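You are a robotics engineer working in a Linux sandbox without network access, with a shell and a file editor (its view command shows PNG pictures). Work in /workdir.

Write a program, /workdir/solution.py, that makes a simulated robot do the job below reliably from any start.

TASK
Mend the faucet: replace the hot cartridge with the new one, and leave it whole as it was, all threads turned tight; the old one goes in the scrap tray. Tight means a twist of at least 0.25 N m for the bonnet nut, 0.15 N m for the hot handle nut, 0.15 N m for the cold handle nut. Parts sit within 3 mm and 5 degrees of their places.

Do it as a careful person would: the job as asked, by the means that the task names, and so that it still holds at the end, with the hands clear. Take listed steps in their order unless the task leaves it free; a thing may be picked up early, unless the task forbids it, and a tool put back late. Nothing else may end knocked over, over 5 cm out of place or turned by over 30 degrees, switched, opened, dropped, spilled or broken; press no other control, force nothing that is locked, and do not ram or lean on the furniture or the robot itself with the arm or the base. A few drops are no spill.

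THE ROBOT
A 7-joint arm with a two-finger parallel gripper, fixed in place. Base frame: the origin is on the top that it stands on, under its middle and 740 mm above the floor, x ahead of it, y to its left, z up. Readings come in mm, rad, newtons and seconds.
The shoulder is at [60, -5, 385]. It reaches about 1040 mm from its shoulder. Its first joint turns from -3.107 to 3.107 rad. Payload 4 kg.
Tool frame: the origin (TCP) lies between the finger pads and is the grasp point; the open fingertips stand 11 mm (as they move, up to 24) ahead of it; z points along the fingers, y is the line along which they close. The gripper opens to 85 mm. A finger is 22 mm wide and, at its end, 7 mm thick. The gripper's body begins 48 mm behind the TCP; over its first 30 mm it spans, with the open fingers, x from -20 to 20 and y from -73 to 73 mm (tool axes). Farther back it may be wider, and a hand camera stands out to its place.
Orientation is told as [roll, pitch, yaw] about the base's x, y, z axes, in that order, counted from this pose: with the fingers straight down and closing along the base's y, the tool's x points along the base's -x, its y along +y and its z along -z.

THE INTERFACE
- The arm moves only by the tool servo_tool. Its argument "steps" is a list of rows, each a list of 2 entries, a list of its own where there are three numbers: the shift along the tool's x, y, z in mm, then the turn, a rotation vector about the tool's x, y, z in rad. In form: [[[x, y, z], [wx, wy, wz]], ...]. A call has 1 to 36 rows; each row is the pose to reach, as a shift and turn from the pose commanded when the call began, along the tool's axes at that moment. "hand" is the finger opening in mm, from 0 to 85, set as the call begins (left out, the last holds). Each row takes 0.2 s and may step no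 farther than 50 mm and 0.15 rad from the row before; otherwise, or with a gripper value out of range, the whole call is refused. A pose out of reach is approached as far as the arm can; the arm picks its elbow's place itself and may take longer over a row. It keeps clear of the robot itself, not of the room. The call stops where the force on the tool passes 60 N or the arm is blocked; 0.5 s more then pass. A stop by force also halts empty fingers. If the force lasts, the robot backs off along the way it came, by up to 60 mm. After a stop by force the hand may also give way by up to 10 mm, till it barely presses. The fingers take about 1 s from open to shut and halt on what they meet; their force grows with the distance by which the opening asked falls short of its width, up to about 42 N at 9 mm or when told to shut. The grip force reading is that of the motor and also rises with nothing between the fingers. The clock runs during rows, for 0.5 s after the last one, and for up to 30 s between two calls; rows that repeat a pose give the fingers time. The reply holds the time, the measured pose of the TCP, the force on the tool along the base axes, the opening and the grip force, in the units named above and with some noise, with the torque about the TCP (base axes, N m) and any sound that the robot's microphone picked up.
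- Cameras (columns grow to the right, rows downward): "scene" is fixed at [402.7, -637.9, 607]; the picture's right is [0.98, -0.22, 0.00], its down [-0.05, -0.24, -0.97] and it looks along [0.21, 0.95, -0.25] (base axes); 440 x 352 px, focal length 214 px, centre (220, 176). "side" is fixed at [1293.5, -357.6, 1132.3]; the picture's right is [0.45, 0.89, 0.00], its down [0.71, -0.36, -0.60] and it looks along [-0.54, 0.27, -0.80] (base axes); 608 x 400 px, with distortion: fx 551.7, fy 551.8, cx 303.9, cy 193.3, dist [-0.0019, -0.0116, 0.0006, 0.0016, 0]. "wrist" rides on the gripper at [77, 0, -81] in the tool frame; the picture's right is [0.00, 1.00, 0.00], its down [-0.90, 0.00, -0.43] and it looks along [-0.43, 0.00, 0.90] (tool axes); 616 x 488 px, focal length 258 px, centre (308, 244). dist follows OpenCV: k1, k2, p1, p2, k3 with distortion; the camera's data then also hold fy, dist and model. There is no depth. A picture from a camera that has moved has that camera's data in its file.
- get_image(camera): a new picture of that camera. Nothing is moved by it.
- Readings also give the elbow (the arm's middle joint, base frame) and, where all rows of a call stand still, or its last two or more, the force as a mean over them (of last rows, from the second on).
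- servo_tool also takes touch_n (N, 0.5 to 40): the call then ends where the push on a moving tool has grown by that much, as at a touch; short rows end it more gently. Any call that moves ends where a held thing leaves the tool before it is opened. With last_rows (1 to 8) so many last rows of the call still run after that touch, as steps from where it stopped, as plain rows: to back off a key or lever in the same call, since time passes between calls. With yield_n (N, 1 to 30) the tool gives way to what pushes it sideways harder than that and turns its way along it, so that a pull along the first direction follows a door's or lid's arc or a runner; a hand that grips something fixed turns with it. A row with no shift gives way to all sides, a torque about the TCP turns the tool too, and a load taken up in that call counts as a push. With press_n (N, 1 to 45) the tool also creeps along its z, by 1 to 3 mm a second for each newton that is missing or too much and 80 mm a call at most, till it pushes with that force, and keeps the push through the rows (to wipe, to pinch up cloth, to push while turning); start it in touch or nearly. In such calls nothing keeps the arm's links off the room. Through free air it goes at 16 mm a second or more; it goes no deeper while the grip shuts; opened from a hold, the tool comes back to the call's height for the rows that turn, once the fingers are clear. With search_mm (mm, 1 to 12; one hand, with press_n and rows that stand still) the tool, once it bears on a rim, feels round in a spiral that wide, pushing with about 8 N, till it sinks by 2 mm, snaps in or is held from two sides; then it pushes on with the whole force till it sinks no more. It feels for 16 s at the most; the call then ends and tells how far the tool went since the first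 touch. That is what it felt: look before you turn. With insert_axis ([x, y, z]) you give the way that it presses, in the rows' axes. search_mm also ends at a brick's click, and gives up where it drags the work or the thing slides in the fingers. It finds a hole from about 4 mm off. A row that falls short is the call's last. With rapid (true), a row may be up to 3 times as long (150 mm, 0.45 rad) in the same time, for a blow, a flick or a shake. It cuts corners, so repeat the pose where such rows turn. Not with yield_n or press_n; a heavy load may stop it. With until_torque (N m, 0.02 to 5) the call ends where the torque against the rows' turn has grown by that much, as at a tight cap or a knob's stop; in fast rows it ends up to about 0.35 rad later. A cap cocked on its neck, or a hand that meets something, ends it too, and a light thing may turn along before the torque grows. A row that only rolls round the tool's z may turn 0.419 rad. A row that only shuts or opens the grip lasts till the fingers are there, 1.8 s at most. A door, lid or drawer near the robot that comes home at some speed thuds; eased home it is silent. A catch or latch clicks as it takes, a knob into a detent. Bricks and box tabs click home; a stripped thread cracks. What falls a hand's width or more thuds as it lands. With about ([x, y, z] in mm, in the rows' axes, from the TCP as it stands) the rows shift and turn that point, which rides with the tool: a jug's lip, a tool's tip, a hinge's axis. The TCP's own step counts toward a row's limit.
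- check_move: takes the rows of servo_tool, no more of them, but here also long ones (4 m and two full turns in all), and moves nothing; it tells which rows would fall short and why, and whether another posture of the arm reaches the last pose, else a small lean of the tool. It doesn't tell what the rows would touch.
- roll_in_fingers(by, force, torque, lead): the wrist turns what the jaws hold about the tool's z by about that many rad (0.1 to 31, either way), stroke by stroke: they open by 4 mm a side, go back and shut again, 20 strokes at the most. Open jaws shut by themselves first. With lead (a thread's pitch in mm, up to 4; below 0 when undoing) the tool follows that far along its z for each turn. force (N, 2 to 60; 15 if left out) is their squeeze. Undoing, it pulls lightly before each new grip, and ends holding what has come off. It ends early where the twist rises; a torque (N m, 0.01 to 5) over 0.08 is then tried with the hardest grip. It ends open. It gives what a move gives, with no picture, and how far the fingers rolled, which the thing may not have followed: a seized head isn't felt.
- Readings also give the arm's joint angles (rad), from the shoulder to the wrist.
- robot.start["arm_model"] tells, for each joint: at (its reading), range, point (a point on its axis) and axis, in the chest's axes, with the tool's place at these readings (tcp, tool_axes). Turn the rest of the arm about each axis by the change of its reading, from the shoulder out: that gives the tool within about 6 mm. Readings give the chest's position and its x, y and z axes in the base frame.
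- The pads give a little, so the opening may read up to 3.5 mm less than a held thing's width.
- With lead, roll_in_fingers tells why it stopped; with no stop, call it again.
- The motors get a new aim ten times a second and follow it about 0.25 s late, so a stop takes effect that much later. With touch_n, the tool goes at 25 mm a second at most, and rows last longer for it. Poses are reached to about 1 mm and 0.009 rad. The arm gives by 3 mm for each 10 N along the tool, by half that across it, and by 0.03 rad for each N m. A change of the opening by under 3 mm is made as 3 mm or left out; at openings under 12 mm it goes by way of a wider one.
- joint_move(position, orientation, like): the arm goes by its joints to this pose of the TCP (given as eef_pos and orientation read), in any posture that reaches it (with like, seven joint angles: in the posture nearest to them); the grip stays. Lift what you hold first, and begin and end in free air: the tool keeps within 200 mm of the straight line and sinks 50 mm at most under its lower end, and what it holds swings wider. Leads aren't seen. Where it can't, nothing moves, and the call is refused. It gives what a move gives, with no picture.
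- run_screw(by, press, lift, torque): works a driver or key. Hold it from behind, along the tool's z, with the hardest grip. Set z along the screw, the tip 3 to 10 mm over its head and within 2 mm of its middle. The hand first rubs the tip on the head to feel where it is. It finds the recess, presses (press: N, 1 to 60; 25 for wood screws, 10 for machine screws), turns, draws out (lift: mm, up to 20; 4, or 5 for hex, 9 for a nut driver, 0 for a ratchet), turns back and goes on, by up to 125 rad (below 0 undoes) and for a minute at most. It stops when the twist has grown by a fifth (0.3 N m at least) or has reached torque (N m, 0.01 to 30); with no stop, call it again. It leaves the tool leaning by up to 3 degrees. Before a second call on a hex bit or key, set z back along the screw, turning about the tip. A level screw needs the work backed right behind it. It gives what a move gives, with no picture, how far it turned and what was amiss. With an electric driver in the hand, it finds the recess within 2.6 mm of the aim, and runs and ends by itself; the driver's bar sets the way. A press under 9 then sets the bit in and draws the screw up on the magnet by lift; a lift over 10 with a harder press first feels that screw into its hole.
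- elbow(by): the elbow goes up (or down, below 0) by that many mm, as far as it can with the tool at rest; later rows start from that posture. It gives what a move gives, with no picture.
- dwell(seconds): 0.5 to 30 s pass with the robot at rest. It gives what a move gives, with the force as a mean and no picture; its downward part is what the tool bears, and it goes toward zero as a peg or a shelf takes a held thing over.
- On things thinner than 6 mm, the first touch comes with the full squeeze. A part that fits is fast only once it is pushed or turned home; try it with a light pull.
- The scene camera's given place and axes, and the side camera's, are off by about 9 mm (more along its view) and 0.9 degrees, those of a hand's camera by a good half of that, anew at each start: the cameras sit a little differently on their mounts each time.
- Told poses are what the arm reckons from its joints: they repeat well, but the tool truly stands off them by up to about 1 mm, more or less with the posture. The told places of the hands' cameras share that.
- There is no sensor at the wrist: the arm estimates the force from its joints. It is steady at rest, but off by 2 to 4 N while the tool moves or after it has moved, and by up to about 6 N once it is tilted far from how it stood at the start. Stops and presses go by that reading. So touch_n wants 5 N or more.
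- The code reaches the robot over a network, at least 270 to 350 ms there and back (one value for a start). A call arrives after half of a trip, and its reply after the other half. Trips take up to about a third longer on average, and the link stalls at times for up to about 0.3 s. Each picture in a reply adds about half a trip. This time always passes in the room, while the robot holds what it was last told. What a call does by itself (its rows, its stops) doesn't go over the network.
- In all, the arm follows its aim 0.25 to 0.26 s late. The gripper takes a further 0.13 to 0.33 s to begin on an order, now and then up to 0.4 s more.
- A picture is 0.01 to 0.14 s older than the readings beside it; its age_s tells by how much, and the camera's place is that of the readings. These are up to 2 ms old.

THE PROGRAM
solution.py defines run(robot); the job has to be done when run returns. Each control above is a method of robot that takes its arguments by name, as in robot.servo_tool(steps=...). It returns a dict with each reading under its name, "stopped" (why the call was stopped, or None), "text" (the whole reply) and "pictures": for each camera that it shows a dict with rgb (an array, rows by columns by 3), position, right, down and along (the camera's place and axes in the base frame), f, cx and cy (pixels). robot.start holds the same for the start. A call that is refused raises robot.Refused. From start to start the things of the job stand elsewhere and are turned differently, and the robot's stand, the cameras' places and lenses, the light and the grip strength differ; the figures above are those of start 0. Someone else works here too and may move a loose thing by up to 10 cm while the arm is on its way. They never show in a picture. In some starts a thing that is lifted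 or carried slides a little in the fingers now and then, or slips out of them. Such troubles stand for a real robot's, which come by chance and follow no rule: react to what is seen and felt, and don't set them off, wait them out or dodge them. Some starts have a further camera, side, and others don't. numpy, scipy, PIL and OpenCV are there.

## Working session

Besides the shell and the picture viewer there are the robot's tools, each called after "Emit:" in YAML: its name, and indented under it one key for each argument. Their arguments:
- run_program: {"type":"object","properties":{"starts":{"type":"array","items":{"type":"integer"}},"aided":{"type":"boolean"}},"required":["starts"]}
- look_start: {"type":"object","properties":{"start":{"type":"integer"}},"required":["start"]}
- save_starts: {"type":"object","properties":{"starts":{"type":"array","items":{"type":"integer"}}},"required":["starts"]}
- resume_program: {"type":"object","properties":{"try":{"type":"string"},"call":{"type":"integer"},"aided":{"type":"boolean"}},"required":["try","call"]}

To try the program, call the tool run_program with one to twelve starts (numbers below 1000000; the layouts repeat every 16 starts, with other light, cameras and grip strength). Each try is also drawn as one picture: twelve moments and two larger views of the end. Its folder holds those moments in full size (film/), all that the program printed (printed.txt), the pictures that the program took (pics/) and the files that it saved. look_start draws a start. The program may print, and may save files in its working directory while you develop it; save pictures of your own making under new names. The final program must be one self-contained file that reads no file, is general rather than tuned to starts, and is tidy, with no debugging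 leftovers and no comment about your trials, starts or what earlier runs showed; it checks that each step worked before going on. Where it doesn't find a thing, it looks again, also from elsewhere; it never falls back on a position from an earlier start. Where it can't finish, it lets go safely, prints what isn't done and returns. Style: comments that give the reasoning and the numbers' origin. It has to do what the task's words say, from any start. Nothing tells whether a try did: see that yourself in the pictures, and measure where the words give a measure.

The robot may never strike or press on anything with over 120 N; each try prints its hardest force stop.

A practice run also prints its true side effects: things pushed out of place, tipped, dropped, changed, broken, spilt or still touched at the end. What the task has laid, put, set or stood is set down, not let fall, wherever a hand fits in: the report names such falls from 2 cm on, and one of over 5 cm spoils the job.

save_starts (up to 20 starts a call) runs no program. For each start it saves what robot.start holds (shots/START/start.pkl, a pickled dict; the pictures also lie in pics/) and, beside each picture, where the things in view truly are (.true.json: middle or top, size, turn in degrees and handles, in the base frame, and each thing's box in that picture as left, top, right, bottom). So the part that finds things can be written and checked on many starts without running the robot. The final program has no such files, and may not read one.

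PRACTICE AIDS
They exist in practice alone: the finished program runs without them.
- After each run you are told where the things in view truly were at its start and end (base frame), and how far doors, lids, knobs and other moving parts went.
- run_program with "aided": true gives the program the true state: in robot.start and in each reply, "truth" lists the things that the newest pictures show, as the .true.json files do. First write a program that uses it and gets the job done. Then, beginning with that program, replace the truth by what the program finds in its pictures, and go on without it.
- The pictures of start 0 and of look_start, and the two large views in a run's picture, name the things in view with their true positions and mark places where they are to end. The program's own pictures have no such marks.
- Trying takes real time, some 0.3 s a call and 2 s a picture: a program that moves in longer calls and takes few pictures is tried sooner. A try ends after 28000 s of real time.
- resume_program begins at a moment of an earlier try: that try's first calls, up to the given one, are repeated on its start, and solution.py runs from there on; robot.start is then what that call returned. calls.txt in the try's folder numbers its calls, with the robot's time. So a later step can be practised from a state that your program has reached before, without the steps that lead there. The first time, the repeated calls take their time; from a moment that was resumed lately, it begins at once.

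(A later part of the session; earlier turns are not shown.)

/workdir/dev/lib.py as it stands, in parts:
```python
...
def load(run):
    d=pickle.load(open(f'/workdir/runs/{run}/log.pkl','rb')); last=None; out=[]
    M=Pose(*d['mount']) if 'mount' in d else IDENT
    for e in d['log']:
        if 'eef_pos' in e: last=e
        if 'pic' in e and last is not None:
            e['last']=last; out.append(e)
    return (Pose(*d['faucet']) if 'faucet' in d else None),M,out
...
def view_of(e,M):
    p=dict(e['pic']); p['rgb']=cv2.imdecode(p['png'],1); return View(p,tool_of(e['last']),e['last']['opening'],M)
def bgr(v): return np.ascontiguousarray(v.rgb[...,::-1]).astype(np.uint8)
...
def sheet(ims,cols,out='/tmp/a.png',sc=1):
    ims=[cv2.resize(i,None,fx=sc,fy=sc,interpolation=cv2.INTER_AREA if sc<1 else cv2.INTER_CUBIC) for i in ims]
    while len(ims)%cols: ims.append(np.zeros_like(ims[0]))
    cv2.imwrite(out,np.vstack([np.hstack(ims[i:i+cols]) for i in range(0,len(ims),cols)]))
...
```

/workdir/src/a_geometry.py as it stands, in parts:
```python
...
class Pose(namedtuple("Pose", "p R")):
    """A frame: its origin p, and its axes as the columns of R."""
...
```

```bash
cd /workdir; sed -n 320,620p src/e_job.py
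```

```text
            if fit.agreement > 0.6 * MATCH and self.examine(part, fit.place):
                return
        raise Failure(f"the {part.name} was not found")

    def track(self, part):
        """Where a picture from here shows the part, within 20 mm of its noted place; or None."""
        view, place = self.look(), self.bench.places[part]
        shifts = level_grid(np.zeros(3), 20, 2.0).reshape(-1, 3)
        best = shifts[Sketch(view, part, place).score(freedoms(shifts), 1).argmax()]
        fit = self.recognise(part, [view], [place, place.shifted(best)])
        if fit.shown < 0.3:
            return place
        return fit.place if fit.agreement > MATCH else None

    # -- taking and leaving

    def hover(self, pose, grip):
        self.arm.grip(grip.opening)
        self.travel(pulled_into_reach(pose.backed(grip.way_in)))

    def go_round(self, pose, grip):
        """From above the part to the pose, with the open fingers round it."""
        self.arm.settle(pulled_into_reach(pose.backed(grip.way_in - 4)))
        if self.arm.feel(pose, 8, 4):
            raise Mishap("the fingers met something on their way to it")

    def close_on(self, width):
        self.arm.grip(0)
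        if abs(self.arm.opening - width) > 5:
            raise Mishap(f"the fingers closed to {self.arm.opening:.0f} mm, not to {width:.0f}")

    def carry(self, grip, rest):
        self.grip, self.rest, self.arm.loaded = grip, rest, True
        del self.bench.places[grip.part]

    def let_go(self):
        grip, self.grip, self.arm.loaded = self.grip, None, False
        self.bench.places[grip.part] = self.arm.pose @ grip.held
        self.arm.grip(grip.opening)
        self.back_off(grip.way_in)

    def back_off(self, distance):
        goal = pulled_into_reach(self.arm.aim.backed(distance))
        self.arm.line(goal, 10)
        if np.linalg.norm(self.arm.pose.p - goal.p) > 2:
            self.arm.settle(goal)

    def approach(self, part, suits):
        """Comes to rest just over the part, wherever it has got to, and returns the plan for taking it."""
        places = self.bench.places
        for _ in range(5):
            plan = next(filter(suits, self.bench.plans(part, places[part])), None)
            if plan is None:
                raise Failure(f"the hand cannot get at the {part.name}")
            self.hover(plan.pose, plan.grip)
            if self.bench.on_valve(places[part]):
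                return plan
            before, found = places[part], self.track(part)
            if found is None:
                self.search(part, before.out(part.middle))
                continue
            places[part] = found
            if np.linalg.norm(found.out(part.points) - before.out(part.points), axis=1).max() < 5:
                return plan._replace(pose=found @ plan.grip.held.inverse())
        raise Mishap("it was never where it had been seen")

    def take(self, part, suits=bool):
        """Picks the part up as it lies; True if it is then held upright and squarely."""
        place = self.bench.places[part]
        if self.bench.on_valve(place) and part.lead:
            self.unscrew(part)
            self.lift_off()
            return True
        plan = self.approach(part, suits)
        self.go_round(plan.pose, plan.grip)
        self.close_on(plan.grip.width)
        # The pads have brought the part to their middle; a picture tells where it sits along them.
        tool, place = self.arm.pose, self.bench.places[part]
        place = place.shifted(-tool.into(place.out(part.middle))[1] * tool.R[:, 1])
        if not self.bench.on_valve(place):
            free = freedoms([2 * np.cross(tool.R[:, 1], UP)], [0.08 * UP] if part.spoke else [])
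            fit = refine([self.look()], part, place, free)
            place = fit.place if fit.agreement > MATCH else place
        self.carry(plan.grip._replace(held=tool.inverse() @ place), rot(swing(place.axis, plan.rest[:, 2])) @ place.R)
        self.lift_off()
        return plan.direct and place.tilt < STANDING

    def lift_off(self):
        start, place = self.arm.aim, self.arm.aim @ self.grip.held
        if self.bench.on_valve(place):
            # Slowly at first: the cartridge's seals hold it, and a cover has little play on the stem.
            rise = self.entry(self.grip.part) + 14 - place.p[2]
            first, last = (leaned_into_reach(start.raised(height)) for height in (min(rise, 18), rise))
            self.arm.glide(straight(start, first, 3) + straight(first, last, 8))
        else:
            self.arm.glide(self.bench.way_out(start, self.grip))

    @staticmethod
    def entry(part):
        """The height that its foot passes as it leaves the valve: the stem's top, or the bore's."""
        return STEM_TOP if part in COVERS else BORE_TOP

    def set_down(self, pose):
        self.travel(pulled_into_reach(pose.raised(25)))
        self.arm.settle(pulled_into_reach(pose.raised(18)))
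        # A part that has slid in the fingers touches early, but not by the height of another thing.
        if not self.arm.feel(leaned_into_reach(pose.raised(-10))) or self.arm.pose.p[2] > pose.p[2] + 13:
            raise Mishap("it did not come to rest where it should")
        level = (pose @ self.grip.held).p[2]
        self.grip = self.grip._replace(held=self.arm.pose.inverse() @ (self.arm.pose @ self.grip.held).raised(
            level - (self.arm.pose @ self.grip.held).p[2]))
        self.let_go()

    def park(self):
        self.set_down(self.bench.parking(self.grip, self.rest, self.arm.aim.p))

    # -- the threads

    def on_thread(self, part, place, roll):
        return grip_on(part, place, facing(place.p, roll))

    def regrip(self, part, roll, raised):
        """Lets the threaded part be, rolls the wrist back and grips it again."""
        self.arm.grip(part.width + 9)
        self.arm.stroke(self.arm.roll - roll)
        self.arm.settle(self.on_thread(part, self.bench.seats[part].raised(raised), roll)[0])
        self.close_on(part.width)

    def unscrew(self, part):
        """Turns until the thread is run out and a light pull lifts the part."""
        seat = self.bench.seats[part]
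        pose, grip = self.on_thread(part, seat, -STROKE_ROLL)
        self.hover(pose.raised(self.bench.places[part].p[2] - seat.p[2]), grip)
        self.go_round(pose, grip)
        self.close_on(part.width)
        for turned in 2 * STROKE_ROLL * np.arange(1, 12):
            self.arm.stroke(-2 * STROKE_ROLL, part.lead)
            raised, pose = part.lead * min(turned / TURN, THREAD_TURNS), self.arm.aim
            if turned > THREAD_TURNS * TURN:
                if not self.arm.feel(leaned_into_reach(pose.raised(6)), 8, 1.5):
                    place = seat.raised(raised).spun(turned, seat.p)
                    return self.carry(grip._replace(held=pose.inverse() @ place), place.R)
                self.arm.line(pose)
            self.regrip(part, -STROKE_ROLL, raised)
        raise Failure(f"the {part.name} does not come off")

    def screw_on(self, part):
        """Quick strokes to just short of the seat; the rest is left to the twist."""
        left = (THREAD_TURNS - 0.15) * TURN
        while True:
            angle = min(self.arm.roll + STROKE_ROLL, left)
            self.arm.stroke(angle, part.lead)
            left -= angle
            if left < 0.01:
                return
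            self.regrip(part, STROKE_ROLL, part.lead * left / TURN)

    def twist_home(self, part, place, angle):
        """Tightens until the nut twice running stands more than its twist; less more if the pads slip."""
        stood = 0
        for margin in (1.6, 1.6, 1.6, 1.2, 1.2, 1.2):
            pose, grip = self.on_thread(part, place, 1.0)
            self.arm.grip(part.width + 9)
            self.arm.stroke(self.arm.roll - 1.0)
            self.arm.settle(pose)
            stood = stood + 1 if self.arm.twist(angle, margin * part.tight, part.lead) else 0
            if stood == 2:
                break
        self.back_off(grip.way_in)
        if stood < 2:
            raise Mishap("it did not get tight")

    # -- putting on

    def measure_grip(self):
        """Corrects the grip by a picture; returns how far the part has slid."""
        return 0.0

    def put_on(self, part):
        """Lowers the held part over the stem, or into the valve, until it bears."""
        place = self.bench.seats[part].raised(part.lead * THREAD_TURNS)
        rise = self.entry(part) - place.p[2]
        self.travel(leaned_into_reach(self.bench.stance(self.grip, place)[0].raised(rise + 14)))
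        self.measure_grip()
        pose, _ = self.bench.stance(self.grip, place)
        self.arm.settle(leaned_into_reach(pose.raised(rise + 6)))
        # The cartridge bears on its seals 15 mm before it is home.
        early = 18 if part is NEW else 2
        for _ in range(4):
            self.arm.feel(leaned_into_reach(pose.raised(-6)), 6, 2.5)
            if self.arm.pose.p[2] < pose.p[2] + early:
                return
            # The fits are under 1 mm, so it may have caught on an edge: feel round for the hole, then centre again.
            reached = self.arm.press(8, search_mm=3)
            self.arm.follow([leaned_into_reach(pose.raised(reached.p[2] - pose.p[2] + 1.5))])
        if self.arm.pose.p[2] > pose.p[2] + early + 4:
            raise Mishap("it did not go on")

    def press_home(self):
        """Pushes on the stem with the shut fingers; their height then tells whether the cartridge is home."""
        self.arm.grip(0)
        self.arm.feel(leaned_into_reach(self.arm.aim.backed(-35)))
        top = self.arm.press(40).out([0, 0, tip_lead(0)])[2]
        self.back_off(20)
        if abs(top - STEM_TOP) > 2.5:
            raise Mishap(f"its stem ends {top - STEM_TOP:.1f} mm from where it should")

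    def check_seat(self, part):
        """The part is on the stem, so one picture tells its height."""
        seat = self.bench.seats[part]
        fit = refine([self.look()], part, seat, freedoms([5 * UP], [0.15 * UP] if part.spoke else []))
        if fit.agreement < MATCH or abs(fit.place.p[2] - seat.p[2]) > 2.5 or abs(wrap(fit.place.yaw - seat.yaw)) > 0.06:
            raise Mishap("it does not sit in its place")

    # -- the steps

    def take_off(self, part):
        while self.bench.places[part].out(part.points)[:, 2].min() > TRAY_RIM:
            self.take(part)
            self.park()

    def scrap(self, part):
        bench = self.bench
        if bench.in_tray(part):
            return
        self.take(part, lambda plan: bench.tray_stance(plan.grip, plan.rest))
        for _ in range(3):
            pose, before = bench.tray_stance(self.grip, self.rest), bench.tray
            if pose is None:
                break
            self.find_tray([self.look_from(pulled_into_reach(pose.raised(70)))], before.p, 130)
            if np.linalg.norm(bench.tray.p - before.p) < 8:
                return self.set_down(bench.tray_stance(self.grip, self.rest) or pose)
        raise Mishap("the tray was not where it had been seen")

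    def fit(self, part):
        for _ in range(6):
            if self.take(part):
                break
            self.park()
        else:
            raise Failure(f"the {part.name} could not be gripped squarely")
        self.put_on(part)
        if part.lead:
            self.grip, self.arm.loaded = None, False
            self.bench.places[part] = self.bench.seats[part]
            self.screw_on(part)
            self.twist_home(part, self.bench.seats[part], 4.0)
        else:
            if part is NEW:
                self.arm.press(25)
            self.let_go()
            self.bench.places[part] = self.bench.seats[part]
        if part is NEW:
            self.press_home()
        else:
            self.check_seat(part)

    def check_cold(self):
        place = self.bench.faucet @ upright([VALVE_SPACING, 0, NUT.seat])
        pose, grip = self.on_thread(NUT, place, 1.0)
        self.hover(pose, grip)
        self.go_round(pose, grip)
        self.twist_home(NUT, place, 0.4)

    def recover(self, part):
        """Parks the part if it is still in the hand, or else finds it again."""
        self.arm.wait(2)
        if self.grip and self.arm.opening > 3:
            self.lift_off()
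            return self.park()
        near = self.bench.places[part].p if part in self.bench.places else self.arm.pose.p
        self.grip, self.arm.loaded = None, False
        self.arm.grip(min(self.arm.opening + 20, 85))
        self.back_off(45)
        self.search(part, near)

    def persist(self, step, part):
        for attempt in range(8):
            try:
                if attempt:
                    self.recover(part)
                return step(part)
            except Mishap as mishap:
                print(f"{part.name}: {mishap}")
        raise Failure(f"the {part.name} could not be handled in eight attempts")

    def mend(self):
        self.survey(self.find_faucet())
        for part in COVERS:
            self.persist(self.take_off, part)
        self.persist(self.scrap, OLD)
        for part in (NEW,) + COVERS[::-1]:
            self.persist(self.fit, part)
        self.check_cold()
        self.travel(hand_over(self.bench.faucet.out([100, 0, 0]), HIGH))
```

```bash
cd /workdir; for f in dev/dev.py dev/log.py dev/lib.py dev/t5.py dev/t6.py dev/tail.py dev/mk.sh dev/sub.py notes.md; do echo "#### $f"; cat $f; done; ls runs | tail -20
```

```text
#### dev/dev.py
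NAMES={NUT:'hot handle nut',HANDLE:'cross handle',BELL:'trim bell',BONNET:'bonnet nut',OLD:'hot cartridge',NEW:'new cartridge'}
import time as _time
VERBOSE=False
def r1(x): return np.round(np.asarray(x,float),1).tolist()
class Dev(Job):
    def truth(self,part,near):
        c=[t for t in self.arm.robot.truth or [] if t['name']==NAMES[part]]
        return min(c,key=lambda t:np.linalg.norm(np.array(t['centre'])-near)) if c else None
    def off(self,part,place):
        mid=place.out(part.middle); t=self.truth(part,mid)
        if t is None: return None
        return np.array(t['centre'])-mid,t['tilt'],t['yaw']
    def say(self,tag,part,place,always=False,extra=''):
        o=self.off(part,place)
        LOG[-1].setdefault('notes',[]).append((tag,part.name,tuple(place),extra))
        if o is None:
            if always: print(' ',self.arm.robot.n,tag,part.name,r1(place.out(part.middle)),'tilt',round(np.degrees(place.tilt)),extra)
            return
        if always or VERBOSE or np.linalg.norm(o[0])>2.2 or abs(o[1]-np.degrees(place.tilt))>3:
            print(' ',self.arm.robot.n,tag,part.name,'off',r1(o[0]),'tilt',o[1],'vs',round(np.degrees(place.tilt)),extra)
    def look(self):
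        v=super().look()
        LOG[-1].update(places={p.name:tuple(x) for p,x in self.bench.places.items()} if self.bench else {},
                       grip=(self.grip.part.name,tuple(self.grip.held),self.grip.width) if self.grip else None)
        return v
    def recognise(self,part,views,guesses):
        fit=super().recognise(part,views,guesses); self.last=fit
        LOG[-1].setdefault('fits',[]).append((part.name,len(views),tuple(fit.place),*fit[1:]))
        return fit
    def track(self,part):
        p=super().track(part); f=self.last
        self.say('track' if p else 'TRACK LOST',part,f.place,p is None or f.agreement<0.33,f'agree {f.agreement:.2f} shown {f.shown:.2f}')
        return p
    def examine(self,part,guess):
        ok=super().examine(part,guess); f=self.last
        self.say('examine' if ok else 'EXAMINE NO',part,self.bench.places.get(part,f.place),True,f'agree {f.agreement:.2f} score {f.score:.0f}')
        return ok
    def put_on(self,part):
        super().put_on(part)
        gap=(self.arm.pose@self.grip.held).p[2]-part.seat-part.lead*4
        if abs(gap)>1.5: print(' ',self.arm.robot.n,'on',part.name,round(gap,1))
    def measure_grip(self):
        r=super().measure_grip()
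        if 'pic' not in LOG[-1]: self.look()
        self.say('in hand',self.grip.part,self.arm.pose@self.grip.held,extra=r)
        return r
    def let_go(self):
        part=self.grip.part; super().let_go()
        if self.arm.robot.truth: self.look(); self.say('left',part,self.bench.places[part])
    def persist(self,step,part):
        super().persist(step,part)
        if VERBOSE: print(self.arm.robot.n,step.__name__,part.name,'done',round(_time.process_time()))
def finish(job,what):
    try:
        what(); print('DONE',job.arm.robot.n,'cpu',round(_time.process_time()))
    except Failure as e:
        print('FAIL',job.arm.robot.n,e); job.look()
    finally: dump(job)
#### dev/log.py


# ---- dev logging
import pickle, inspect
LOG = []
class Logged:
    def __init__(self, robot):
        self._r = robot; self.start = robot.start; self.Refused = robot.Refused; self.truth = robot.start.get('truth'); self.n = 0
    def __getattr__(self, name):
        f = getattr(self._r, name)
        def call(**k):
            r = f(**k); self.n += 1
            if r.get('truth') is not None: self.truth = r['truth']
            st = [s.function for s in inspect.stack(0)[1:9]]
            e = {a: b for a, b in r.items() if a != 'pictures'}
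            e.update(n=self.n, call=name, stack=st, args={a: b for a, b in k.items() if a != 'steps'}, rows=len(k.get('steps', [])), tag=TAG[0])
            if r.get('pictures', {}).get('wrist'):
                p = dict(r['pictures']['wrist']); p['png'] = cv2.imencode('.png', p.pop('rgb'))[1]; e['pic'] = p
            LOG.append(e)
            return r
        return call
TAG = ['']
def dump(job=None):
    extra = {}
    if job is not None and job.bench is not None:
        b = job.bench
        extra = dict(faucet=tuple(b.faucet), mount=tuple(job.mount_error), tray=b.tray and tuple(b.tray), leaflet=b.leaflet and tuple(b.leaflet), edge=b.table_edge, handle=tuple(b.seats[HANDLE]))
    pickle.dump(dict(log=LOG, **extra), open('log.pkl', 'wb'))
#### dev/lib.py
import sys,pickle,glob,os
sys.path.insert(0,'/workdir/dev')
for _f in sorted(glob.glob('/workdir/src/*.py')): exec(compile(open(_f).read(),_f,'exec'))
IDENT=Pose(np.zeros(3),np.eye(3))
def load(run):
    d=pickle.load(open(f'/workdir/runs/{run}/log.pkl','rb')); last=None; out=[]
    M=Pose(*d['mount']) if 'mount' in d else IDENT
    for e in d['log']:
        if 'eef_pos' in e: last=e
        if 'pic' in e and last is not None:
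            e['last']=last; out.append(e)
    return (Pose(*d['faucet']) if 'faucet' in d else None),M,out
def tool_of(e): return Pose(np.array(e['eef_pos'],float),Rotation.from_euler('xyz',e['orientation']).as_matrix()@FINGERS_DOWN)
def view_of(e,M):
    p=dict(e['pic']); p['rgb']=cv2.imdecode(p['png'],1); return View(p,tool_of(e['last']),e['last']['opening'],M)
def bgr(v): return np.ascontiguousarray(v.rgb[...,::-1]).astype(np.uint8)
def draw(im,v,pts,c=(0,255,0),r=1,k=1):
    for u in v.project(np.reshape(pts,(-1,3))):
        if np.isfinite(u).all() and abs(u).max()<3000: cv2.circle(im,tuple(int(x*16) for x in (u+.5)*k-.5),int(r*16),c,-1,cv2.LINE_AA,4)
def sheet(ims,cols,out='/tmp/a.png',sc=1):
    ims=[cv2.resize(i,None,fx=sc,fy=sc,interpolation=cv2.INTER_AREA if sc<1 else cv2.INTER_CUBIC) for i in ims]
    while len(ims)%cols: ims.append(np.zeros_like(ims[0]))
    cv2.imwrite(out,np.vstack([np.hstack(ims[i:i+cols]) for i in range(0,len(ims),cols)]))
PARTS={p.name:p for p in (NUT,HANDLE,BELL,BONNET,OLD,NEW)}
TNAME={'handle nut':'hot handle nut','old cartridge':'hot cartridge'}
def crop(v,part,place,size=260,mm=None,pts=True,also=None):
    c=place.out([0,0,part.height/2]); u=v.project(c); mm=mm or max(part.height,2*part.radius)*1.25+14
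    w=max(int(v.focal/v.camera.into(c)[2]*mm),8); k=size/w
    A=np.array([[k,0,size/2-k*u[0]],[0,k,size/2-k*u[1]]]); im=cv2.warpAffine(bgr(v),A,(size,size),flags=cv2.INTER_CUBIC)
    for pl,col in ((also,(0,0,255)),(place if pts else None,(0,255,0))):
        if pl is None: continue
        for q in v.project(Sketch(v,part,pl).points)@A[:,:2].T+A[:,2]: cv2.circle(im,tuple(int(x*16) for x in q),14,col,-1,cv2.LINE_AA,4)
    return im
def truth_of(e,part,near):
    c=[t for t in e.get('truth') or [] if t['name']==TNAME.get(part.name,part.name)]
    return min(c,key=lambda t:np.linalg.norm(np.array(t['centre'])-near)) if c else None
#### dev/t5.py
def run(robot):
    job=Dev(Logged(robot)); finish(job,job.mend)
#### dev/t6.py
class Dropper(Dev):
    """drops parts on purpose to exercise the recovery"""
    def __init__(self,robot):
        super().__init__(robot)
        self.rng=np.random.default_rng(int(abs(robot.start['eef_pos'][0])*10)+SEED); self.dropped=set()
    def travel(self,goal):
        if self.grip and self.grip.part not in self.dropped and self.grip.part.name in DROP and np.linalg.norm((goal.p-self.arm.aim.p)[:2])>40:
            part=self.grip.part; self.dropped.add(part)
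            points=np.vstack([hand_points(round(self.arm.opening)),self.grip.body])
            rows=self.bench.route(self.arm.aim,goal,points,self.arm.roll)
            far=[i for i,r in enumerate(rows) if self.bench.faucet.into(r.p)[1]>-70 and np.linalg.norm((r.p-self.bench.faucet.p)[:2])>40 and r.p[2]>90] or [len(rows)//2]
            k=int(self.rng.choice(far)); self.arm.glide(rows[:k+1])
            self.arm.line(pulled_into_reach(Pose(self.arm.aim.p+15*UP,self.arm.aim.R@rot([0,self.rng.uniform(*LEAN),0]))))
            print(' ',self.arm.robot.n,'DROP',part.name,r1(self.bench.faucet.into(self.arm.aim.p)))
            self.arm.loaded=False; self.arm.grip(self.arm.opening+15); self.arm.grip(0); self.arm.loaded=True
            raise Mishap('test drop')
        super().travel(goal)
    def search(self,part,near):
        self.tries=0; self.lost=part
        try: super().search(part,near)
        except StopIteration:
            t=self.truth(part,near)
            if t is None or t['centre'][2]<-10: raise Failure(f'gone {t}')
            print('  SEARCH FAILED',part.name,t['centre'],t['tilt'],'from',r1(near)); self.tries=-10
            if not self.examine(part,part.resting(part.attitudes[0],vec(*t['centre'][:2],t['foot_top_z'][0]))): raise Failure('examine at truth failed')
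        self.tries=-99
    tries=-99
    def look_round(self,point,distance):
        if distance>200:
            self.tries+=1
            if self.tries>1: raise StopIteration
        views=super().look_round(point,distance)
        LOG[-1]['round']=(getattr(self,'lost',NEW).name,point,distance)
        return views
    def park(self):
        p=self.grip.part; t0=(self.arm.aim@self.grip.held).tilt
        if t0>0.2: print(' ',self.arm.robot.n,'park',p.name,'tilt',round(np.degrees(t0)),'->',round(np.degrees(Pose(0,self.rest).tilt)))
        super().park()
SEED=0; DROP=('handle nut','trim bell','bonnet nut','new cartridge','old cartridge','cross handle'); LEAN=(0,0.7)
def run(robot):
    job=Dropper(Logged(robot)); finish(job,job.mend)
#### dev/tail.py
import sys,pickle,numpy as np
# tail.py run from to [truth name]
L=pickle.load(open(f'/workdir/runs/{sys.argv[1]}/log.pkl','rb'))['log']
a,b=int(sys.argv[2]),int(sys.argv[3]); name=sys.argv[4] if len(sys.argv)>4 else None
if a<0: a+=len(L)+1; b=len(L)
for e in L[a-1:b]:
    t=[(t['centre'],t['tilt'],t['yaw']) for t in e.get('truth') or [] if t['name']==name]
    if 'eef_pos' in e and len(t)>1: t=[min(t,key=lambda x:np.linalg.norm(np.array(x[0][:2])-e['eef_pos'][:2]))]
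    st=[s for s in e['stack'] if s not in('servo','follow','glide','<lambda>','carry','picture')][:2]
    if 'eef_pos' in e: print(e['n'],e['time'],'/'.join(st),e['rows'],e['args'] or '',e['eef_pos'],'F',e['contact_force'],'Tz',e['wrist_torque'][2],'o',e['opening'],*t,(e['stopped'] or '')[:110],e.get('sound',''))
    else: print(e['n'],'pic',e['tag'],*t)
#### dev/mk.sh
#!/bin/sh
cd /workdir && cat src/*.py dev/log.py dev/dev.py dev/$1.py > solution.py && python3 -m py_compile solution.py && echo built $1
#### dev/sub.py
def sub(path, old, new, count=1):
    path='/workdir/src/'+{'a':'a_geometry','b':'b_arm','c':'c_world','d':'d_vision','e':'e_job'}[path]+'.py' if len(path)==1 else path
    s=open(path).read()
    assert old in s, (path, old[:70])
    open(path,'w').write(s.replace(old,new,count))
def between(path, first, last, new):
    path='/workdir/src/'+{'a':'a_geometry','b':'b_arm','c':'c_world','d':'d_vision','e':'e_job'}[path]+'.py' if len(path)==1 else path
    s=open(path).read(); a=s.index(first); b=s.index(last,a) if last else len(s)
    open(path,'w').write(s[:a]+new+s[b:])
#### notes.md
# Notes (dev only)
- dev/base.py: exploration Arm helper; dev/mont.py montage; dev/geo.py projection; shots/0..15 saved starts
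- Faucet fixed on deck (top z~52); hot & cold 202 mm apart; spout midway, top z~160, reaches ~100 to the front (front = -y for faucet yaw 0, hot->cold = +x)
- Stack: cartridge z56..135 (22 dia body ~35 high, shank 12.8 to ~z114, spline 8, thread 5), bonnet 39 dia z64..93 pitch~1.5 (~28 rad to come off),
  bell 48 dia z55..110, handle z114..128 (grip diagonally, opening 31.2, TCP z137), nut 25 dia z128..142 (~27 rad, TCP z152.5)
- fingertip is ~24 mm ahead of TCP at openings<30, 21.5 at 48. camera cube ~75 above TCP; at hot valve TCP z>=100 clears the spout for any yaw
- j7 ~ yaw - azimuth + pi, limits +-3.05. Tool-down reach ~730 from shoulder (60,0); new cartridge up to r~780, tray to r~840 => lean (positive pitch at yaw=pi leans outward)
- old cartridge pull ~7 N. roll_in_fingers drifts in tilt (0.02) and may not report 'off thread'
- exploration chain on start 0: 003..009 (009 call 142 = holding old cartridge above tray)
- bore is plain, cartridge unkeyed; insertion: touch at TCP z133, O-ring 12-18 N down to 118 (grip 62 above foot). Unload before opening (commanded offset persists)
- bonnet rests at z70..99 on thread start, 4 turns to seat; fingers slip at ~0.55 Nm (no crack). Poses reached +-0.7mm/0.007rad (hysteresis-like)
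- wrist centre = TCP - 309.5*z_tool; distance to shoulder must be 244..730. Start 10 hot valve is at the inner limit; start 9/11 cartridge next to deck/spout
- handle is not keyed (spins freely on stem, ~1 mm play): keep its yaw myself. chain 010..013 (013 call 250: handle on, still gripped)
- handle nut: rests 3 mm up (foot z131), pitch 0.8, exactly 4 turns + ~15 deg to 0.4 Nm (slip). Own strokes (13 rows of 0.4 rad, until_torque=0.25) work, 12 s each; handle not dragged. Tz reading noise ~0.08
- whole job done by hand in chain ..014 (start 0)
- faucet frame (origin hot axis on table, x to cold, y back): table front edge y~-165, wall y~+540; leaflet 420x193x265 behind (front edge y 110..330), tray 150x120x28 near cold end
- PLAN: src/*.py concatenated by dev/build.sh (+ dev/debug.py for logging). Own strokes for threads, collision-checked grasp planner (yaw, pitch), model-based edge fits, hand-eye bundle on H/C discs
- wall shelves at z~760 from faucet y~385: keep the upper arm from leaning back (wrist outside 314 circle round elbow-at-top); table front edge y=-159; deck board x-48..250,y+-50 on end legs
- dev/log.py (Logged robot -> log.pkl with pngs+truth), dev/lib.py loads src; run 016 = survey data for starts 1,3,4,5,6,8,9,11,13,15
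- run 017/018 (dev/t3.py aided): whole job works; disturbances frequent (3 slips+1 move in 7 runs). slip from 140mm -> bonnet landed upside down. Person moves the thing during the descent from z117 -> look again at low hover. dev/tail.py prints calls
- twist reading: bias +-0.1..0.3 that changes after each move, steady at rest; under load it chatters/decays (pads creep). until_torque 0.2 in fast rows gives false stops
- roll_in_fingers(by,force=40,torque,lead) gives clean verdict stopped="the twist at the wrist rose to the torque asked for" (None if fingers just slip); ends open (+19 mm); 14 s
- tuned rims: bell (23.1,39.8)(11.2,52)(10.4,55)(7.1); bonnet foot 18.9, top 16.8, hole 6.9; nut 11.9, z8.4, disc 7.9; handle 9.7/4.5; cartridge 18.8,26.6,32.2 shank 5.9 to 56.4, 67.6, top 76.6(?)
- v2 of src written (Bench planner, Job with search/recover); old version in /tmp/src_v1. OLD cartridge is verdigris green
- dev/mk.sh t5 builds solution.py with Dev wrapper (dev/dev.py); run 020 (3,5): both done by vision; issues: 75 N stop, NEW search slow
016_start3
016_start4
016_start5
016_start6
016_start8
016_start9
017_start0
017_start9
018_start1
018_start10
018_start11
018_start2
018_start4
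018_start9
019_start1
020_start3
020_start5
021_start0
021_start6
021_start7
```

```bash
cd /workdir; for s in 0 6 7; do echo "== $s"; cut -c1-200 runs/021_start$s/printed.txt | head -70; ls runs/021_start$s; done
```

```text
== 0
  30 examine new cartridge off [-0.1, 0.4, 0.8] tilt 0 vs 0 agree 0.55 score 361
  68 DROP handle nut [5.8, 41.3, 181.6]
handle nut: test drop
  85 examine handle nut off [-1.3, -1.5, 6.0] tilt 90 vs 180 agree 0.35 score 52
  93 DROP cross handle [-25.0, 85.3, 172.5]
cross handle: test drop
  110 examine cross handle [465.3, 74.6, 7.0] tilt 0 agree 0.33 score 15
  118 DROP trim bell [-34.0, 118.4, 117.2]
trim bell: test drop
  135 examine trim bell [500.5, 213.5, 34.0] tilt 20 agree 0.20 score 71
  171 DROP bonnet nut [-34.9, 107.3, 178.8]
bonnet nut: test drop
  188 examine bonnet nut [455.0, 252.0, 14.5] tilt 180 agree 0.64 score 479
  197 DROP old cartridge [191.1, 16.2, 251.7]
old cartridge: test drop
  214 examine old cartridge off [-0.5, 1.1, 3.0] tilt 86 vs 90 agree 0.38 score 220
  218 track old cartridge off [-0.8, 0.5, 3.0] tilt 86 vs 90 agree 0.39 shown 1.00
  244 DROP new cartridge [209.9, 30.3, 260.4]
new cartridge: test drop
  261 examine new cartridge off [-0.1, -1.2, -0.0] tilt 90 vs 90 agree 0.42 score 358
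  270 park new cartridge tilt 90 -> 90
  276 left new cartridge off [-2.6, -5.8, 6.0] tilt 81 vs 90 
  279 track new cartridge off [3.4, 4.8, 6.0] tilt 81 vs 90 agree 0.35 shown 1.00
  282 track new cartridge off [5.2, 3.1, 6.0] tilt 81 vs 90 agree 0.39 shown 1.00
  285 track new cartridge off [4.2, 3.8, 6.0] tilt 81 vs 90 agree 0.37 shown 1.00
  290 park new cartridge tilt 90 -> 0
new cartridge: it did not come to rest where it should
new cartridge: it did not come to rest where it should
new cartridge: it did not come to rest where it should
new cartridge: it did not come to rest where it should
new cartridge: it did not come to rest where it should
new cartridge: it did not come to rest where it should
new cartridge: it did not come to rest where it should
FAIL 324 the new cartridge could not be handled in eight attempts
calls.txt
film
film.png
log.pkl
pics
printed.txt
solution.py
== 6
  30 examine new cartridge off [0.4, 0.0, 0.8] tilt 0 vs 0 agree 0.59 score 409
  65 DROP handle nut [8.1, 83.7, 172.9]
handle nut: test drop
  82 examine handle nut off [-0.0, -0.1, 0.0] tilt 0 vs 0 agree 0.54 score 245
  90 DROP cross handle [-23.4, 85.3, 173.2]
cross handle: test drop
  107 examine cross handle [318.1, 123.0, 7.0] tilt 0 agree 0.56 score 332
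  115 DROP trim bell [39.2, 69.5, 204.8]
trim bell: test drop
  132 examine trim bell [352.7, 39.9, 82.5] tilt 0 agree 0.27 score 146
trim bell: the fingers closed to 39 mm, not to 48
  152 examine trim bell [352.9, 40.2, 82.5] tilt 0 agree 0.27 score 142
trim bell: the fingers closed to 39 mm, not to 48
  172 examine trim bell [352.9, 41.0, 82.5] tilt 0 agree 0.27 score 148
trim bell: the fingers closed to 39 mm, not to 48
  192 examine trim bell [352.7, 40.3, 82.5] tilt 0 agree 0.27 score 144
trim bell: the fingers closed to 39 mm, not to 48
  212 examine trim bell [352.6, 40.2, 82.5] tilt 0 agree 0.27 score 149
trim bell: the fingers closed to 39 mm, not to 48
  232 examine trim bell [352.1, 39.5, 82.5] tilt 0 agree 0.28 score 152
trim bell: the fingers closed to 39 mm, not to 48
  252 examine trim bell [353.0, 40.7, 82.5] tilt 0 agree 0.27 score 151
trim bell: the fingers closed to 39 mm, not to 48
FAIL 257 the trim bell could not be handled in eight attempts
calls.txt
film
film.png
log.pkl
pics
printed.txt
solution.py
== 7
  30 examine new cartridge off [-0.0, 0.0, 0.8] tilt 0 vs 0 agree 0.48 score 299
  68 DROP handle nut [-35.8, -37.0, 181.3]
handle nut: test drop
  85 examine handle nut off [0.2, 1.1, -1.0] tilt 0 vs 0 agree 0.49 score 152
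  88 track handle nut off [8.4, 9.3, -1.0] tilt 0 vs 0 agree 0.00 shown 0.00
  107 DROP cross handle [201.4, 103.1, 226.0]
cross handle: test drop
  124 examine cross handle off [0.2, -0.4, 0.0] tilt 0 vs 0 agree 0.50 score 297
  132 DROP trim bell [88.3, 73.4, 189.2]
trim bell: test drop
  149 examine trim bell off [200.7, 0.1, 0.5] tilt 0 vs 0 agree 0.28 score 163
trim bell: the fingers closed to 39 mm, not to 48
  169 examine trim bell off [202.2, -0.2, 5.8] tilt 0 vs 5 agree 0.27 score 153
  172 track trim bell off [200.2, 2.4, 5.8] tilt 0 vs 5 agree 0.32 shown 0.83
trim bell: the fingers closed to 39 mm, not to 48
  190 examine trim bell off [201.0, -0.1, 0.5] tilt 0 vs 0 agree 0.28 score 165
trim bell: the fingers closed to 39 mm, not to 48
  210 examine trim bell off [202.6, -0.4, 7.3] tilt 0 vs 6 agree 0.28 score 164
  213 track trim bell off [201.2, 2.2, 7.3] tilt 0 vs 6 agree 0.33 shown 0.79
trim bell: the fingers closed to 39 mm, not to 48
  231 examine trim bell off [198.7, 1.5, 0.5] tilt 0 vs 0 agree 0.28 score 162
trim bell: the fingers closed to 39 mm, not to 48
  252 examine trim bell off [202.5, -0.3, 6.6] tilt 0 vs 6 agree 0.28 score 157
  255 track trim bell off [200.9, 3.0, 6.6] tilt 0 vs 6 agree 0.32 shown 0.80
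trim bell: the fingers closed to 39 mm, not to 48
  273 examine trim bell off [202.8, -0.5, 7.2] tilt 0 vs 6 agree 0.28 score 154
  276 track trim bell off [200.4, 1.1, 7.2] tilt 0 vs 6 agree 0.29 shown 0.81
trim bell: the fingers closed to 39 mm, not to 48
FAIL 279 the trim bell could not be handled in eight attempts
calls.txt
film
film.png
log.pkl
pics
printed.txt
solution.py
```

View /workdir/runs/021_start0/film.png

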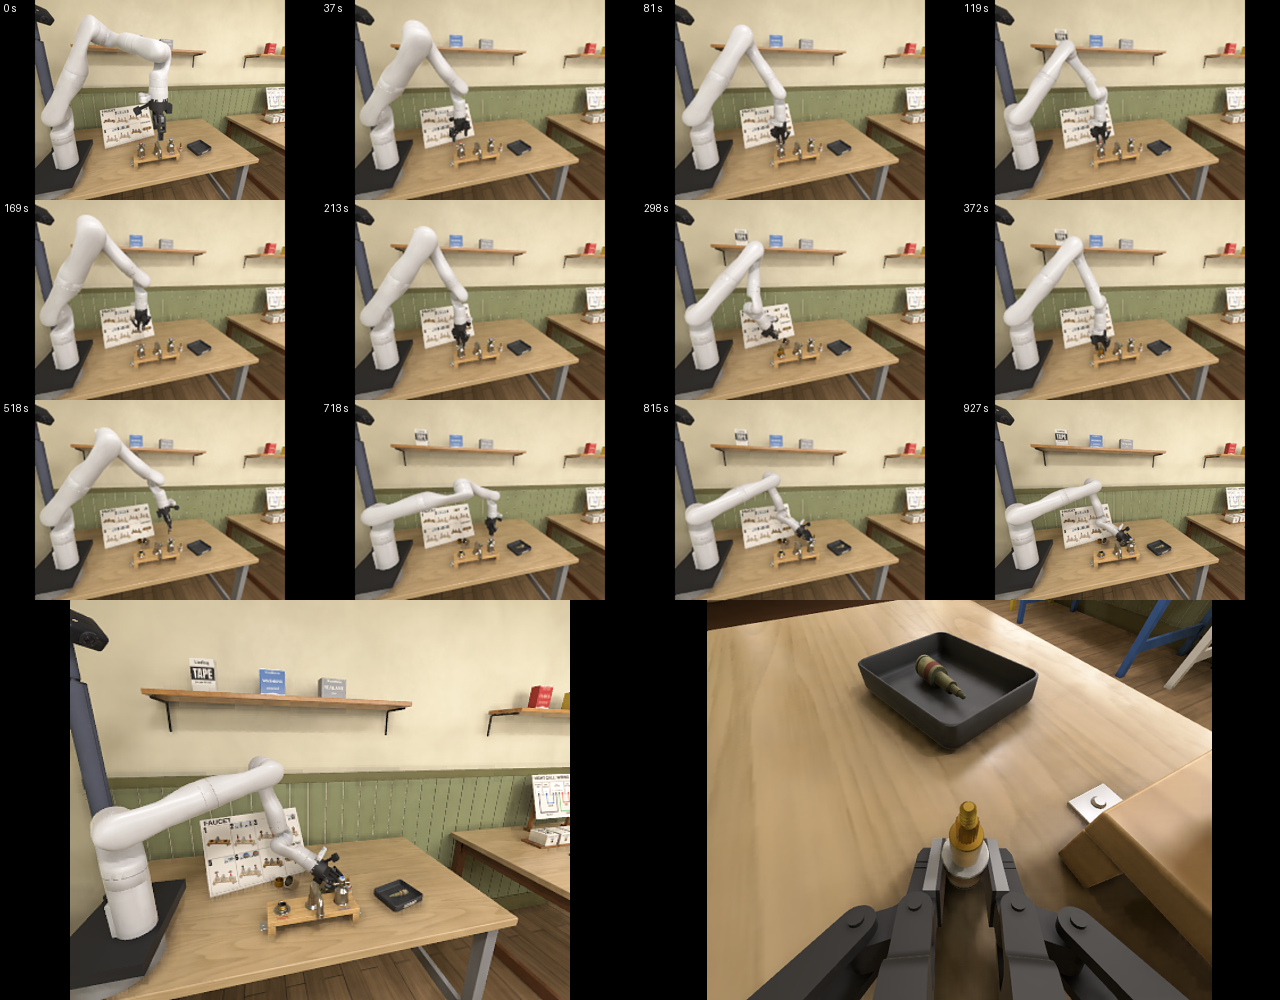

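```bash
cd /workdir; python3 dev/tail.py 021_start0 262 302 'new cartridge' | cut -c1-260
```

```text
262 726.4 grip/hover 1 {'hand': 46.0} [718.5, 218.5, 96.5] F [-1.1, -0.7, -0.6] Tz 0.05 o 46.0 ([729.0, 196.0, 11.0], 90, -17.0)  
263 731.7 travel/travel 22  [723.5, 180.8, 57.7] F [-1.1, 0.0, -0.7] Tz -0.04 o 46.0 ([729.0, 196.0, 11.0], 90, -17.0)  
264 733.0 travel/travel 2  [723.6, 180.9, 57.8] F [-1.0, 0.1, -0.7] Tz -0.03 o 46.0 ([729.0, 196.0, 11.0], 90, -17.0)  
265 pic  ([729.0, 196.0, 11.0], 90, -17.0)
266 735.0 line/settle 2  [724.5, 180.6, 53.3] F [-1.0, -1.0, -0.7] Tz 0.01 o 46.0 ([729.0, 196.0, 11.0], 90, -17.0)  
267 737.5 feel/go_round 8 {'touch_n': 8} [724.3, 180.6, 28.7] F [-2.9, -1.6, 0.1] Tz 0.08 o 46.0 ([729.0, 196.0, 11.0], 90, -17.0)  
268 739.3 grip/close_on 1 {'hand': 0.0} [724.4, 180.5, 29.1] F [-3.0, -1.5, 0.3] Tz 0.06 o 22.0 ([729.0, 196.0, 11.0], 90, -17.0)  
269 pic  ([729.0, 196.0, 11.0], 90, -17.0)
270 744.5 lift_off/take 10  [724.8, 180.4, 92.0] F [-1.9, -0.5, -2.4] Tz -0.03 o 22.0 ([729.0, 196.0, 74.0], 90, -17.0)  
271 763.7 travel/travel 12  [591.0, 173.7, 54.3] F [-2.4, -1.8, -0.8] Tz -0.02 o 21.6 ([602.0, 185.0, 37.0], 90, -47.0)  
272 764.9 line/settle 2  [590.9, 173.9, 47.1] F [-2.6, -1.0, -0.6] Tz 0.09 o 21.6 ([602.0, 185.0, 29.0], 90, -47.0)  
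273 767.4 feel/set_down 16 {'touch_n': 6.0} [590.9, 174.0, 37.8] F [-1.6, -0.6, -0.2] Tz 0.1 o 21.6 ([603.0, 185.0, 20.0], 90, -47.0) stopped in row 8: the force on the tool changed by as much as was asked; the commanded pose now lies on the ro 
274 769.0 grip/let_go 1 {'hand': 46.0} [590.9, 174.0, 37.8] F [-1.5, -0.6, 0.0] Tz 0.12 o 46.4 ([602.0, 181.0, 17.0], 81, -51.0)  
275 770.5 line/back_off 3  [590.6, 174.1, 57.7] F [-1.3, -0.9, -1.3] Tz -0.09 o 46.4 ([602.0, 181.0, 17.0], 81, -51.0)  
276 pic  ([602.0, 181.0, 17.0], 81, -51.0)
277 772.1 grip/hover 1 {'hand': 46.0} [590.8, 174.2, 57.9] F [-1.1, -0.9, -1.3] Tz -0.07 o 46.4 ([602.0, 181.0, 17.0], 81, -51.0)  
278 775.0 travel/travel 9  [598.6, 190.0, 69.8] F [-1.6, 0.9, -1.5] Tz 0.27 o 46.4 ([602.0, 181.0, 17.0], 81, -51.0)  
279 pic  ([602.0, 181.0, 17.0], 81, -51.0)
280 776.8 grip/hover 1 {'hand': 46.0} [598.8, 189.8, 70.0] F [-1.5, 0.9, -1.5] Tz 0.29 o 46.4 ([602.0, 181.0, 17.0], 81, -51.0)  
281 779.3 travel/travel 8  [594.0, 176.7, 70.9] F [-1.3, 0.5, -1.7] Tz 0.22 o 46.4 ([602.0, 181.0, 17.0], 81, -51.0)  
282 pic  ([602.0, 181.0, 17.0], 81, -51.0)
283 781.2 grip/hover 1 {'hand': 46.0} [594.0, 176.8, 70.8] F [-1.3, 0.5, -1.7] Tz 0.22 o 46.4 ([602.0, 181.0, 17.0], 81, -51.0)  
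284 783.2 travel/travel 6  [592.2, 179.7, 70.2] F [-0.9, 0.7, -1.9] Tz 0.28 o 46.4 ([602.0, 181.0, 17.0], 81, -51.0)  
285 pic  ([602.0, 181.0, 17.0], 81, -51.0)
286 785.2 line/settle 2  [591.3, 177.6, 67.4] F [-0.2, 1.3, -1.5] Tz 0.22 o 46.4 ([602.0, 181.0, 17.0], 81, -51.0)  
287 788.3 feel/go_round 11 {'touch_n': 8} [591.0, 173.1, 28.6] F [-0.7, 1.2, -2.0] Tz 0.22 o 46.4 ([602.0, 181.0, 17.0], 81, -51.0)  
288 790.1 grip/close_on 1 {'hand': 0.0} [592.9, 173.2, 33.1] F [-0.2, 1.0, 3.9] Tz 0.1 o 21.6 ([605.0, 180.0, 22.0], 87, -56.0)  
289 pic  ([605.0, 180.0, 22.0], 87, -56.0)
290 795.3 lift_off/take 10  [590.8, 172.9, 91.0] F [-0.6, 0.0, -2.6] Tz 0.07 o 21.6  
291 814.9 travel/travel 22  [704.2, 154.2, 59.4] F [-2.0, -1.1, -0.3] Tz 0.17 o 21.6  
292 816.3 travel/travel 3  [705.3, 152.3, 57.9] F [-1.4, 0.0, -1.3] Tz 0.07 o 21.6  
293 817.6 line/settle 2  [705.4, 151.5, 51.0] F [-2.2, 0.0, -0.9] Tz 0.22 o 21.6  
294 821.6 feel/set_down 16 {'touch_n': 6.0} [705.7, 152.0, 26.0] F [-3.1, -1.3, 4.6] Tz 0.27 o 21.6  
295 824.5 wait/recover 0 {'seconds': 2} [705.8, 152.1, 26.0] F [-3.0, -1.2, 4.7] Tz 0.27 o 21.6  
296 829.0 lift_off/recover 10  [705.0, 152.4, 85.7] F [-1.9, -1.7, -3.0] Tz 0.24 o 21.6  
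297 833.7 travel/travel 6  [705.0, 151.9, 57.8] F [-0.1, -2.1, -0.7] Tz 0.17 o 21.6  
298 835.0 line/settle 2  [705.2, 151.7, 50.5] F [0.3, -0.9, 0.0] Tz 0.1 o 21.6  
299 838.8 feel/set_down 15 {'touch_n': 6.0} [705.6, 152.3, 26.0] F [-1.8, -0.5, 2.7] Tz 0.16 o 21.6  
300 841.7 wait/recover 0 {'seconds': 2} [705.6, 152.3, 26.0] F [-1.7, -0.5, 2.8] Tz 0.15 o 21.6  
301 846.4 lift_off/recover 10  [705.3, 152.4, 86.2] F [-1.4, -0.4, -2.4] Tz 0.1 o 21.6  
302 851.4 travel/travel 6  [705.3, 151.9, 58.0] F [-2.6, -1.0, -1.5] Tz 0.26 o 21.6  
```

```bash
cd /workdir; rm -f /tmp/a.png; cat > /tmp/v1.py <<'E'
exec(open('/workdir/dev/lib.py').read())
F,M,E=load('021_start0')
ims=[]
for i,e in enumerate(E):
    if 'round' in e and e['n']<140 and e['n']>40:
        print(e['n'],e['round'][0],np.round(e['round'][1]),e['round'][2],[(f[0],f[1],np.round(f[2][0]).tolist(),round(np.degrees(Pose(*f[2]).tilt)),round(f[3]),round(f[4],2),round(f[5],2)) for f in e.get('fits',[])])
        if e['round'][2]>200: ims+= [bgr(view_of(x,M)) for x in E[i-2:i+1]]
sheet(ims,3,sc=0.8)
E
python3 /tmp/v1.py
```

```text
79 handle nut [455.  81.   0.] 290 [('handle nut', 3, [456.0, 95.0, 14.0], 180, 54, np.float64(0.39), np.float64(0.59))]
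85 handle nut [456.  95.   7.] 175 [('handle nut', 3, [456.0, 93.0, 14.0], 180, 52, np.float64(0.35), np.float64(0.79))]
104 cross handle [425. 125.   0.] 290 [('cross handle', 3, [468.0, 75.0, -0.0], 0, 19, np.float64(0.23), np.float64(0.27))]
110 cross handle [468.  75.   7.] 175 [('cross handle', 3, [465.0, 75.0, -0.0], 0, 15, np.float64(0.33), np.float64(0.09))]
129 trim bell [416. 158.   0.] 290 [('trim bell', 3, [484.0, 204.0, 55.0], 180, 148, np.float64(0.28), np.float64(1.0))]
135 trim bell [484. 204.  28.] 175 [('trim bell', 3, [496.0, 209.0, 0.0], 0, 71, np.float64(0.2), np.float64(1.0))]
```

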